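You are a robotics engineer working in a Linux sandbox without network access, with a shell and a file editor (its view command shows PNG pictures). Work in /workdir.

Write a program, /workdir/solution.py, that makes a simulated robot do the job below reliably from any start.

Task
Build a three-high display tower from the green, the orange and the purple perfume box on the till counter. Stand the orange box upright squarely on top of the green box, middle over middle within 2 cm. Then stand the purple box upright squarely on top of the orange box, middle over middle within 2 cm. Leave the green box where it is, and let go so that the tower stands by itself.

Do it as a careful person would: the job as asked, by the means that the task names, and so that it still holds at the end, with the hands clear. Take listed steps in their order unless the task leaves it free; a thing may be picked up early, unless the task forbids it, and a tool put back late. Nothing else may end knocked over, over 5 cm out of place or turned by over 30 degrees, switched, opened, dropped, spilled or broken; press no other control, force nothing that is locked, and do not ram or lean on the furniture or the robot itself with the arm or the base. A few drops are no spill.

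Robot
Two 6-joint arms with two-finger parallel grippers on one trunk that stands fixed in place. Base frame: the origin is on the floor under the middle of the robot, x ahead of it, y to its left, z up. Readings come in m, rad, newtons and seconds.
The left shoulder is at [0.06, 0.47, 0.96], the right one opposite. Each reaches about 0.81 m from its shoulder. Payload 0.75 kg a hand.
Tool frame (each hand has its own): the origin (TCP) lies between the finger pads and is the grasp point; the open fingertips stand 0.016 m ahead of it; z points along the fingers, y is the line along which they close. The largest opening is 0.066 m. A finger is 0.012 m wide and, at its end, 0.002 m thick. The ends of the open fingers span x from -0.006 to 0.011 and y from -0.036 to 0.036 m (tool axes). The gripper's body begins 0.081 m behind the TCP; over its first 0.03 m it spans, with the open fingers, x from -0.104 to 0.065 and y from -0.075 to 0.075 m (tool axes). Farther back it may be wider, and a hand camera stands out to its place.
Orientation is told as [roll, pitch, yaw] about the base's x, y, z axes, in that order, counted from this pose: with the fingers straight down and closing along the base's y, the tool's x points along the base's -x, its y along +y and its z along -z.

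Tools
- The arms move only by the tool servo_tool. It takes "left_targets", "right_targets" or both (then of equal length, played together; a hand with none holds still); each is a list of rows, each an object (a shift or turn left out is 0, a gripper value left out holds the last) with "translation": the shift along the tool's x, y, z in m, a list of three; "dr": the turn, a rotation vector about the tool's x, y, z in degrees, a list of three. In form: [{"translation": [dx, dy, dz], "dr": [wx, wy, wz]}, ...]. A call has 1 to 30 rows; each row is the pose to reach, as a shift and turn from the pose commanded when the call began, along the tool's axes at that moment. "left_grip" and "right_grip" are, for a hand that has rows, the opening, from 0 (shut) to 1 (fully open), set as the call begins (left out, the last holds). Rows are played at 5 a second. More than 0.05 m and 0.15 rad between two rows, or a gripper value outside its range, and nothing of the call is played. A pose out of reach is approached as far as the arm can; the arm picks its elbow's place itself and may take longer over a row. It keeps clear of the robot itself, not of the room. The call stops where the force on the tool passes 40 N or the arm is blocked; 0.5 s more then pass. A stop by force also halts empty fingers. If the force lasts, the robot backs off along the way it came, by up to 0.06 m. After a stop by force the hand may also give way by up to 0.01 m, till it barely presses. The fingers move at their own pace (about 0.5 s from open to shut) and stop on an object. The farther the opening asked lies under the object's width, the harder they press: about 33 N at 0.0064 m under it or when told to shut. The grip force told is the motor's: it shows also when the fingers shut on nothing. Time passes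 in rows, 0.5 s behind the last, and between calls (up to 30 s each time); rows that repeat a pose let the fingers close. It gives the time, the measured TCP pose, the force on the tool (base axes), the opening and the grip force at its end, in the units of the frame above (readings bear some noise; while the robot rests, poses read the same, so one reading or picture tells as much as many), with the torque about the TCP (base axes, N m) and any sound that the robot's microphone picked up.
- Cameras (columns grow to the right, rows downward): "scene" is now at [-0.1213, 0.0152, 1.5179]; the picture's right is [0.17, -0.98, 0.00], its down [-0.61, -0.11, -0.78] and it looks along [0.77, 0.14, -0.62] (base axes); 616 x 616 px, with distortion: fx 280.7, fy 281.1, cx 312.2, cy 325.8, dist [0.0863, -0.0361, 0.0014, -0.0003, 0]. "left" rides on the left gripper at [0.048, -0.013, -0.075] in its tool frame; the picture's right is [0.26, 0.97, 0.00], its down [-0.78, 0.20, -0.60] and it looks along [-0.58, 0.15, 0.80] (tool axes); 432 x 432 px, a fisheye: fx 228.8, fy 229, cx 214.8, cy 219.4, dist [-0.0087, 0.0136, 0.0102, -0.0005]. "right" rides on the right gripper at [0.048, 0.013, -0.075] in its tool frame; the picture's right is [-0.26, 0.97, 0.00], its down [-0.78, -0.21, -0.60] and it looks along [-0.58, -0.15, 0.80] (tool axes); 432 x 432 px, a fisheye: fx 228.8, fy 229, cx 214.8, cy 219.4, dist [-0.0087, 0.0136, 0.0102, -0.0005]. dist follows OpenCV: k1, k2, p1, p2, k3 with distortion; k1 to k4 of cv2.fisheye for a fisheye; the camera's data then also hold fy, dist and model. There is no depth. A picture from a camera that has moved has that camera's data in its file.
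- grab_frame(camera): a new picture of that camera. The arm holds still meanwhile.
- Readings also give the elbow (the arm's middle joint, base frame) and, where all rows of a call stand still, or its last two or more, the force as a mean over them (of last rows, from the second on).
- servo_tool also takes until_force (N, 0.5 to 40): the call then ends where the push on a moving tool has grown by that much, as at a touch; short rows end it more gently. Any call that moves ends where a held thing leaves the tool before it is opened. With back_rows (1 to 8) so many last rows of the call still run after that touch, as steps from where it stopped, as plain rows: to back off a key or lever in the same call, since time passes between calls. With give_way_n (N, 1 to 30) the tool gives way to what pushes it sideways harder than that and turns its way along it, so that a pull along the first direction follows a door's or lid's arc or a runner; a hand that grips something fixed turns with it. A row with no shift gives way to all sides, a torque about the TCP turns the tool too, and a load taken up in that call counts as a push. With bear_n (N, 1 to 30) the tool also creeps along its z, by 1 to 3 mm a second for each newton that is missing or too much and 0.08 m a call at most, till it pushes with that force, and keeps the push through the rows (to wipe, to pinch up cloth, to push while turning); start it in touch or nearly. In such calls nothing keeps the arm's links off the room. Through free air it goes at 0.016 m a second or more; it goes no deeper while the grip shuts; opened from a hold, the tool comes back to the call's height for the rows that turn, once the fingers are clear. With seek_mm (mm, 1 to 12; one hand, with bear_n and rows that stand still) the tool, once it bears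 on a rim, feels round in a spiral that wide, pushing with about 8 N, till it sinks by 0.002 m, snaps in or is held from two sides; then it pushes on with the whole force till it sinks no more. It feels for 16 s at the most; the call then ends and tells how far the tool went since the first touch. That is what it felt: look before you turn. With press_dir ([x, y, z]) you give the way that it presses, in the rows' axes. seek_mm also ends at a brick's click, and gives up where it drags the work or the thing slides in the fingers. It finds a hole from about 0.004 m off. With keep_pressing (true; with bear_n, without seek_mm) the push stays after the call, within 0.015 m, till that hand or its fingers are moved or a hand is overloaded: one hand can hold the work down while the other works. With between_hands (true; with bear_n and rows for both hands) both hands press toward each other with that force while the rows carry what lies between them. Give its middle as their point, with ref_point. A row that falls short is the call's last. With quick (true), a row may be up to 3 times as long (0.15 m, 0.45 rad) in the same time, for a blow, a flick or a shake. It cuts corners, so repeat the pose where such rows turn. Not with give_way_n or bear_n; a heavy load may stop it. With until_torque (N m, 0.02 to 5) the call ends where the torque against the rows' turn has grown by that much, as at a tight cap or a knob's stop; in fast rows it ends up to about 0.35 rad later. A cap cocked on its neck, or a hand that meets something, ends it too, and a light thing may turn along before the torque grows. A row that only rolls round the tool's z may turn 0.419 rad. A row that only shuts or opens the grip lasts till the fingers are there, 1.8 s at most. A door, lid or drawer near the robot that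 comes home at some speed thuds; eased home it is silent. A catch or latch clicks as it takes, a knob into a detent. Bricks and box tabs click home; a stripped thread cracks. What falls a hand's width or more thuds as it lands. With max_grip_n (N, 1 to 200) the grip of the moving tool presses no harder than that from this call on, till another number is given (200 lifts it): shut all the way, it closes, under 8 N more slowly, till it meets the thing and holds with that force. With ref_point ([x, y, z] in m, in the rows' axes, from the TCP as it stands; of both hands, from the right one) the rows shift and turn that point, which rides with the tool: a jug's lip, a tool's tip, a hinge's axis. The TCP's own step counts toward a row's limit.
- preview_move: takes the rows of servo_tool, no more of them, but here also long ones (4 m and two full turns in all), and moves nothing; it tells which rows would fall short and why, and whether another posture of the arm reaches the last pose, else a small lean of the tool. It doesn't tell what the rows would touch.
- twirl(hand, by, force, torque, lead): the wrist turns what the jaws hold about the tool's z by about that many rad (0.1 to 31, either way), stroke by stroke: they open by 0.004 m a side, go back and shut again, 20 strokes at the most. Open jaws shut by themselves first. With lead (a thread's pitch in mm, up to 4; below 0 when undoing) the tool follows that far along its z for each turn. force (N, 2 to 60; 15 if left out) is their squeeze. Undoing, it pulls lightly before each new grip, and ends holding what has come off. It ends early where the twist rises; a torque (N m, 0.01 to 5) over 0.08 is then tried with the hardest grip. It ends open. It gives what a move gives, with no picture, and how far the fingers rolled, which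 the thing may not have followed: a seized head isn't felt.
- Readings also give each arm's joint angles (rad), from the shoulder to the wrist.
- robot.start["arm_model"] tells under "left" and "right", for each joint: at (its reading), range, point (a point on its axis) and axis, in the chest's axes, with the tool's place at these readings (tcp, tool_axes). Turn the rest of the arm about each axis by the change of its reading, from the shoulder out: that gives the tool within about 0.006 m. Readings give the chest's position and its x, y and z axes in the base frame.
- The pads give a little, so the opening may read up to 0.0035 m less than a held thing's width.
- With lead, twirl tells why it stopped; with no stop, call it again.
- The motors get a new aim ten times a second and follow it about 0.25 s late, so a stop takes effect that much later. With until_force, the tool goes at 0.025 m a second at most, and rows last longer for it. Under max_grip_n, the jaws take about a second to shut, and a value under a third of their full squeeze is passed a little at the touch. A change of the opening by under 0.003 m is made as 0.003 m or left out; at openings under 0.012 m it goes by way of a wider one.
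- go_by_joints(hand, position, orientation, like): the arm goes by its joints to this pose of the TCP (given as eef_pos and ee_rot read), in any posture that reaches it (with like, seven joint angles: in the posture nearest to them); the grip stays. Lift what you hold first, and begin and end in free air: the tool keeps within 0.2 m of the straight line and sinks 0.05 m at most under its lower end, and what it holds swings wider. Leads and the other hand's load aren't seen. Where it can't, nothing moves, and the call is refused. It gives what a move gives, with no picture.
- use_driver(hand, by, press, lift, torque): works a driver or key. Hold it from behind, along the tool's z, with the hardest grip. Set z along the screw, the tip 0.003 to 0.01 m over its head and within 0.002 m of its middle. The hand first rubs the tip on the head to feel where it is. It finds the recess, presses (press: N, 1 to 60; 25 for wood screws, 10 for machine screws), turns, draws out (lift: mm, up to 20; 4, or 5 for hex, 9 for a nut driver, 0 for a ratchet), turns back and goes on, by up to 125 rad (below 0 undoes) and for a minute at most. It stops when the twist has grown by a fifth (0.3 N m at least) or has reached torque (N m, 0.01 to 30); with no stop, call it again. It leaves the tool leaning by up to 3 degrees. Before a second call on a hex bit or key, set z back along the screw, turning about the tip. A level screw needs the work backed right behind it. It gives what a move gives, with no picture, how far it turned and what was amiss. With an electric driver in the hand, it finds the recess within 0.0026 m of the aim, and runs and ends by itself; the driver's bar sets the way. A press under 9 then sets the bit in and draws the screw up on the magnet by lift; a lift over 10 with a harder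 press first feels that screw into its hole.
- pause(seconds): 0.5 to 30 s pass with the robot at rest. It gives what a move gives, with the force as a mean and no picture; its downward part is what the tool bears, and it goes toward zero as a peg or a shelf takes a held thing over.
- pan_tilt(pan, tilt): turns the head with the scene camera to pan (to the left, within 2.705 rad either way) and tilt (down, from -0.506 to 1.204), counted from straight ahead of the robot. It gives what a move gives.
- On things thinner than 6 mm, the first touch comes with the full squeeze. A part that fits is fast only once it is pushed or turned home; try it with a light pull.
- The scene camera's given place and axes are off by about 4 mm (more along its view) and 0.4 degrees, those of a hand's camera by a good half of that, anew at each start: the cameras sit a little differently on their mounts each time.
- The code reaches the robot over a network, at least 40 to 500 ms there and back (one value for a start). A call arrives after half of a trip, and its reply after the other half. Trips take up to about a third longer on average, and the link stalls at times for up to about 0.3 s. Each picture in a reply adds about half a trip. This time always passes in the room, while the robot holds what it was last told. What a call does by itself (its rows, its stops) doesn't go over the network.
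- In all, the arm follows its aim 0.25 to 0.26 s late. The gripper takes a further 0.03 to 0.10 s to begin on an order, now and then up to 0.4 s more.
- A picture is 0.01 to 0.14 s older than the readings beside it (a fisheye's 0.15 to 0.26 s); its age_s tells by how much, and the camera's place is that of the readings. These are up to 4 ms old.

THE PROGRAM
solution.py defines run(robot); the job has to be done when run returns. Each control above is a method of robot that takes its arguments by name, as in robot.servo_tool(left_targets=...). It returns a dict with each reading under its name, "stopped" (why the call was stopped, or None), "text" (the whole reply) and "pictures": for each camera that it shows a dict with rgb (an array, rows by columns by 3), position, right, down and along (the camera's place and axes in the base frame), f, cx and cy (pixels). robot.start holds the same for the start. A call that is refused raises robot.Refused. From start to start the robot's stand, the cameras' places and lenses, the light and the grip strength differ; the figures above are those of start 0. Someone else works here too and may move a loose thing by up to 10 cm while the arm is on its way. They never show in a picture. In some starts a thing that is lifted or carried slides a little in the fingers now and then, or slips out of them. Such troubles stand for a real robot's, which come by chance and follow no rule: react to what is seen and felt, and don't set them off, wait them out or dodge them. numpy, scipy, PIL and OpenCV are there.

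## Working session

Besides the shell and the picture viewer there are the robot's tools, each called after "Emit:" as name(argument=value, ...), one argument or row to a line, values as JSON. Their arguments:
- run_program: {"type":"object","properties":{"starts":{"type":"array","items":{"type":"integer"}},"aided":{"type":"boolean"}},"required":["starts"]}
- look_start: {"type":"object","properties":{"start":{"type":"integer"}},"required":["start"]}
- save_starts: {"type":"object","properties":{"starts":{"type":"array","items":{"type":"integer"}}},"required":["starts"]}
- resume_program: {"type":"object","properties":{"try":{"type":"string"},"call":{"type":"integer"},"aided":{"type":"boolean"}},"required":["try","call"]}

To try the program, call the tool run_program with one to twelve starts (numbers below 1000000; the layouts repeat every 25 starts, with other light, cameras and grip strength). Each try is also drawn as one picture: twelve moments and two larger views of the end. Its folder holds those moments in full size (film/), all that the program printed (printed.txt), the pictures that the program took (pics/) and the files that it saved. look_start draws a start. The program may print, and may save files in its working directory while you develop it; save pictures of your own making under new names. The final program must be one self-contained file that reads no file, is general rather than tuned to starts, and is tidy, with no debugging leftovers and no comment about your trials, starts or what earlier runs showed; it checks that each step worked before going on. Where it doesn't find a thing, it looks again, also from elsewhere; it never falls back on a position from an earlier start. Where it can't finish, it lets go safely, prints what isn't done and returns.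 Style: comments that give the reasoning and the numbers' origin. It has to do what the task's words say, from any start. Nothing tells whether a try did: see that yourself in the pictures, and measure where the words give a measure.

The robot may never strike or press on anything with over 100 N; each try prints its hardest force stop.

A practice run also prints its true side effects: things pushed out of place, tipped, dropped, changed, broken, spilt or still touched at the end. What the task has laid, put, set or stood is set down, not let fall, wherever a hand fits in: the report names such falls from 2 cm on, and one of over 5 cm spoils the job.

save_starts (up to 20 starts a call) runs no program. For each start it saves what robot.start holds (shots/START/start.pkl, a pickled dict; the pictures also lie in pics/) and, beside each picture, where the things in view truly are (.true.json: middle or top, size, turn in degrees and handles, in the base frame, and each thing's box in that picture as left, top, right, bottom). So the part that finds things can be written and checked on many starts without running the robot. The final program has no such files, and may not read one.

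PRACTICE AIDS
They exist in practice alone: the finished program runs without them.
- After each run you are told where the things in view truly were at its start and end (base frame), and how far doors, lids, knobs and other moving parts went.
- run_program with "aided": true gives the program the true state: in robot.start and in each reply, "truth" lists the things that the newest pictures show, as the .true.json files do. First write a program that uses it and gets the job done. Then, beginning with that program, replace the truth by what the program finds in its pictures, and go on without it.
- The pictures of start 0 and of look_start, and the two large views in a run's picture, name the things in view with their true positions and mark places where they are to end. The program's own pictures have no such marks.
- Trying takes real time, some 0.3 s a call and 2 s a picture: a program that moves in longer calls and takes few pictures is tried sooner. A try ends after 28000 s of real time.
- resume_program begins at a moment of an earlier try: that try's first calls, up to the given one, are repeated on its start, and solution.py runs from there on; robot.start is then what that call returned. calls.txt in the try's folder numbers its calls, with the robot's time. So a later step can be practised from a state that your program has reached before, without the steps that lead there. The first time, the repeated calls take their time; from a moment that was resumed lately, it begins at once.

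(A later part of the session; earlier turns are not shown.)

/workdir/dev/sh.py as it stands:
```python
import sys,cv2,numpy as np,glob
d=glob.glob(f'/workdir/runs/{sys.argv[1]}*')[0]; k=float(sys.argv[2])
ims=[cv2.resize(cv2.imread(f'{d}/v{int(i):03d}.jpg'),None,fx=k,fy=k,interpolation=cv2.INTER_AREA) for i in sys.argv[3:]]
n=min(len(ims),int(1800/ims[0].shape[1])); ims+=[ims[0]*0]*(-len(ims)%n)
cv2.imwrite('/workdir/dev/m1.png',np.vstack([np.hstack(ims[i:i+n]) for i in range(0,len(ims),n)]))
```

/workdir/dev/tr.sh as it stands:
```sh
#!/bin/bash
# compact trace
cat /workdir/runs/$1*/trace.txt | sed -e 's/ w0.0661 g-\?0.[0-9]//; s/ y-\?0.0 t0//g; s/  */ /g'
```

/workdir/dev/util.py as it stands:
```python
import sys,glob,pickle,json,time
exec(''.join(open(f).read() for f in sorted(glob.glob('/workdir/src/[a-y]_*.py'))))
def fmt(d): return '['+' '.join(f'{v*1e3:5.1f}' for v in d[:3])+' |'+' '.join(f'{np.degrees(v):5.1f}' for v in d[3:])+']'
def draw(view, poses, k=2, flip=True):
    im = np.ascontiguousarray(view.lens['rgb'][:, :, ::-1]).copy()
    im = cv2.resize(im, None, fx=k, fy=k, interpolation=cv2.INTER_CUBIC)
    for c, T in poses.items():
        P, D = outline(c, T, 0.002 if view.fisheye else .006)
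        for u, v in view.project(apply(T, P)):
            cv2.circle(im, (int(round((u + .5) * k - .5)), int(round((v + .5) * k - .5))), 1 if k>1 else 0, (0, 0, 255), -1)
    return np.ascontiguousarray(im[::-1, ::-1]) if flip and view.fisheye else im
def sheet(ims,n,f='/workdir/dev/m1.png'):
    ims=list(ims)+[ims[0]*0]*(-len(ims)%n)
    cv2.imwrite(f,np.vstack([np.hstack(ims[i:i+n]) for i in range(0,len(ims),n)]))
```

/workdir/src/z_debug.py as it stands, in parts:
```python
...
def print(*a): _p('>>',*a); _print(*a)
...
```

```bash
cd /workdir; dev/tr.sh 006 | tail -n +18
```

```text
 move r [ 0.409 -0.082 1.015] r0.440 miss [0.4 -0.9 -1.2 | -0.2 -0.0 -0.0] t28.0 F11 w0.0416 g18.2 
 truth (430,-85,1012) (540,10,962) (500,150,947)
look 7 err [-11.5 11.2 6.6 | -2.0 -1.2 2.7] g89/89 o83/83 p35/35 slip[-0.1 -0.1 0.4 | -0.1 0.1 -0.0]
 move r [ 0.429 -0.046 1.091] r0.505 miss [-1.4 -0.8 4.1 | 0.3 -0.1 0.1] t30.4 F19 w0.0416 g18.3 
 truth (449,-50,1092 y-1.0 t1) (540,10,962) (500,150,947)
look 8 err [-10.5 10.3 7.8 | -2.0 -1.3 2.8] g76/77 o81/81 p11/11 rel[-91.1 -60.3 21.2 | 0.3 -0.4 -0.2] slip[0.1 0.1 0.2 | 0.4 -0.3 0.1]
 move r [0.518 0.01 1.091] r0.587 miss [-1.3 -0.1 -1.4 | 0.2 0.4 -0.3] t34.0 F32 w0.0416 g18.1 
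 truth (537,6,1085 y-1.0 t1) (540,10,962) (500,150,947)
look 9 err [-9.9 8.5 11.2 | -2.2 -1.2 2.6] g31/40 o81/81 p0/0 rel[-2.0 -4.3 17.5 | 1.2 -0.2 -0.3] slip[-0.1 0.2 0.2 | -0.4 0.0 -0.1]
 move r [0.519 0.012 1.082] r0.587 miss [0.3 -1.0 -1.5 | -0.4 -0.1 0.0] t35.9 F23 w0.0416 g18.2 
 truth (538,9,1073 y-1.0 t1) (540,10,963) (500,150,947)
look 10 err [-11.0 9.4 10.9 | -2.3 -1.2 2.4] g24/26 o80/81 p0/0 rel[-1.7 -1.0 4.9 | 0.1 -0.3 -0.3] slip[0.3 0.0 -0.3 | 0.1 0.2 0.0]
look 11 err [-11.0 9.4 10.6 | -2.3 -1.2 2.4] g24/26 o80/81 p0/0 rel[-1.7 -1.0 4.6 | 0.1 -0.3 -0.3] slip[0.0 -0.0 -0.0 | -0.0 0.0 0.0]
 move r [0.52 0.013 1.074] r0.586 miss [0.9 0.6 4.9 | -0.0 -0.6 0.2] t38.4 F8 w0.0416 g18.4 
 truth (541,10,1073 y-1.0 t0) (540,10,963) (500,150,947)
look 12 err [-11.4 9.5 10.4 | -2.3 -1.3 2.4] g24/25 o79/81 p0/0 rel[0.7 0.8 3.3 | -0.1 0.2 -0.1] slip[-0.3 -0.2 -0.0 | 0.3 0.8 0.1]
 call right 1 t41.4 F8 w0.0658 g0.1 
 truth (541,10,1072 y-1.0 t0) (540,10,962) (500,150,947)
look 13 err [-11.3 9.7 9.6 | -2.2 -1.2 2.3] g27/29 o120/122 p0/0 rel[0.8 0.9 3.3 | -0.1 0.3 0.1]
 move r [0.451 0.014 1.076] r0.557 miss [0.0 1.9 -4.3 | -0.3 -0.3 0.1] t44.9 F28 w0.0658 g0.1 
look 14 err [-11.8 9.9 8.2 | -2.4 -1.2 2.3] g86/86 o134/136 p74/74 rel[0.4 1.1 1.5 | -0.2 0.1 -0.0]
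 move r [0.37 0.017 1.071] r0.531 miss [-0.8 -0.7 0.8 | 0.0 0.2 0.0] t47.3 F23 w0.0658 g0.1 
look 15 err [-12.8 10.3 8.3 | -2.1 -1.3 2.0] g101/113 o96/98 p128/128 rel[0.2 1.1 1.5 | -0.2 0.0 -0.0]
 move r [ 0.3 -0.47 1.22] r0.520 miss [-4.1 0.3 5.6 | -0.2 -1.3 0.2] t52.3 F17 w0.0658 g0.2 
survey 16 g[544.4 12.5 935.0 | -0.1 90.0 0.1] o[725.0 15.5 947.5 | 0.0 0.0 -13.3] p[493.9 151.2 947.5 | 0.0 0.0 2.3]
 move l [0.364 0.146 1.062] r0.419 miss [0.3 -2.4 -8.9 | 0.8 0.9 0.7] t57.9 F13 
look 17 err [-9.2 -12.6 -13.1 | 2.4 -0.2 2.5] g40/50 o0/15 p84/103 
 move l [0.42 0.145 0.971] r0.369 miss [1.0 -0.8 0.7 | -0.1 -0.1 -0.3] t60.7 F6 
look 18 err [-10.6 -11.5 -6.0 | 2.4 -1.1 1.0] g24/86 o3/47 p85/136 
 move l [0.421 0.145 0.971] r0.372 miss [0.6 1.0 -0.2 | 0.1 -0.2 0.4] t62.5 F12 
 move l [0.474 0.148 0.959] r0.396 miss [-2.3 -0.7 1.0 | 0.0 0.3 -0.1] t65.1 F13 
look 19 err [-10.0 -9.1 0.9 | 2.6 -1.0 1.2] g18/101 o0/21 p125/128 
 move l [0.474 0.149 0.959] r0.393 miss [0.5 -2.5 -1.8 | 0.2 -0.1 -0.3] t66.9 F6 
 move l [0.474 0.149 0.959] r0.393 miss [0.7 0.5 -1.3 | -0.1 0.3 0.2] t68.1 F16 
 move l [0.474 0.149 0.959] r0.393 miss [1.0 1.6 0.6 | -0.1 0.1 0.2] t69.3 F16 
 call left 0 t72.4 F13 w0.0416 g17.9 
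 truth (541,10,1072 y-1.0 t0) (540,10,962) (500,153,948 y-1.0 t0)
look 20 err [-9.8 -8.5 -0.4 | 2.8 -1.1 0.9] g20/145 o1/44 p93/93 slip[-1.4 3.4 -0.4 | 1.7 0.0 -0.4]
 move l [0.475 0.152 1.001] r0.399 miss [0.1 0.3 -4.6 | 0.3 0.4 0.4] t75.0 F11 w0.0416 g17.6 
 truth (541,10,1072 y-1.0 t0) (540,10,962) (498,155,948)
look 21 err [-9.8 -8.5 -0.4 | 2.8 -1.1 0.9] g10/117 o0/37 p45/92 slip[-0.6 0.1 -1.0 | -0.4 0.3 -0.1]
>> 3] * DEG)
 ~~~~~~~~^^^^^^^^^^^^^^^^^^^^^^^^^^^^^^^^^^^^^^^^^^^^^^^^^^^^^^^^^^^^^^^^^^^^^
 File "solution.py", line 664, in transfer
 tracker.look(colour)
 ~~~~~~~~~~~~^^^^^^^^
 File "solution.py", line 744, in _l
 try: return _look(s,*a,**k)
 ~~~~~^^^^^^^^^^
 File "solution.py", line 626, in look
 raise Trouble(f"the hand camera does not show the {colour} box where it should be")
<run_path>.Trouble: the hand camera does not show the purple box where it should be
```

```bash
cd /workdir; python3 dev/sh.py 006 .5 8 9 12 14 16 19 20 21; tail -3 runs/006*/calls.txt | cut -c1-200; cd dev; python3 -c "
from util import *
st,L=pickle.load(open(glob.glob('../runs/006*/log.pkl')[0],'rb'))
print([l for l in L[-2][2]['text'].split('\n') if 'right' not in l and 'chest' not in l])"
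```

```text
50 72.6 s grab_frame
51 75.0 s servo_tool
52 75.2 s grab_frame
['t: 75.0', 'left_eef_pos: [0.4849, 0.1604, 0.9961]', 'left_ee_rot: [-0.171, -1.32, 0.201]', 'left_contact_force: [1.0, -0.3, -11.0]', 'left_wrist_torque: [0.14, -0.3, 0.19]', 'left_gripper_width: 0.0416', 'left_grip_force: 17.6', 'left_joint angles: [0.935, 0.321, 0.0, 1.897, -1.744, 0.939, 2.239]', 'left_elbow: [0.1498, 0.348, 1.2262]', "left joints allow a turn about the tool's z of: [5.236, -0.698]", 'head pan, tilt: [0.0, 0.702]']
```

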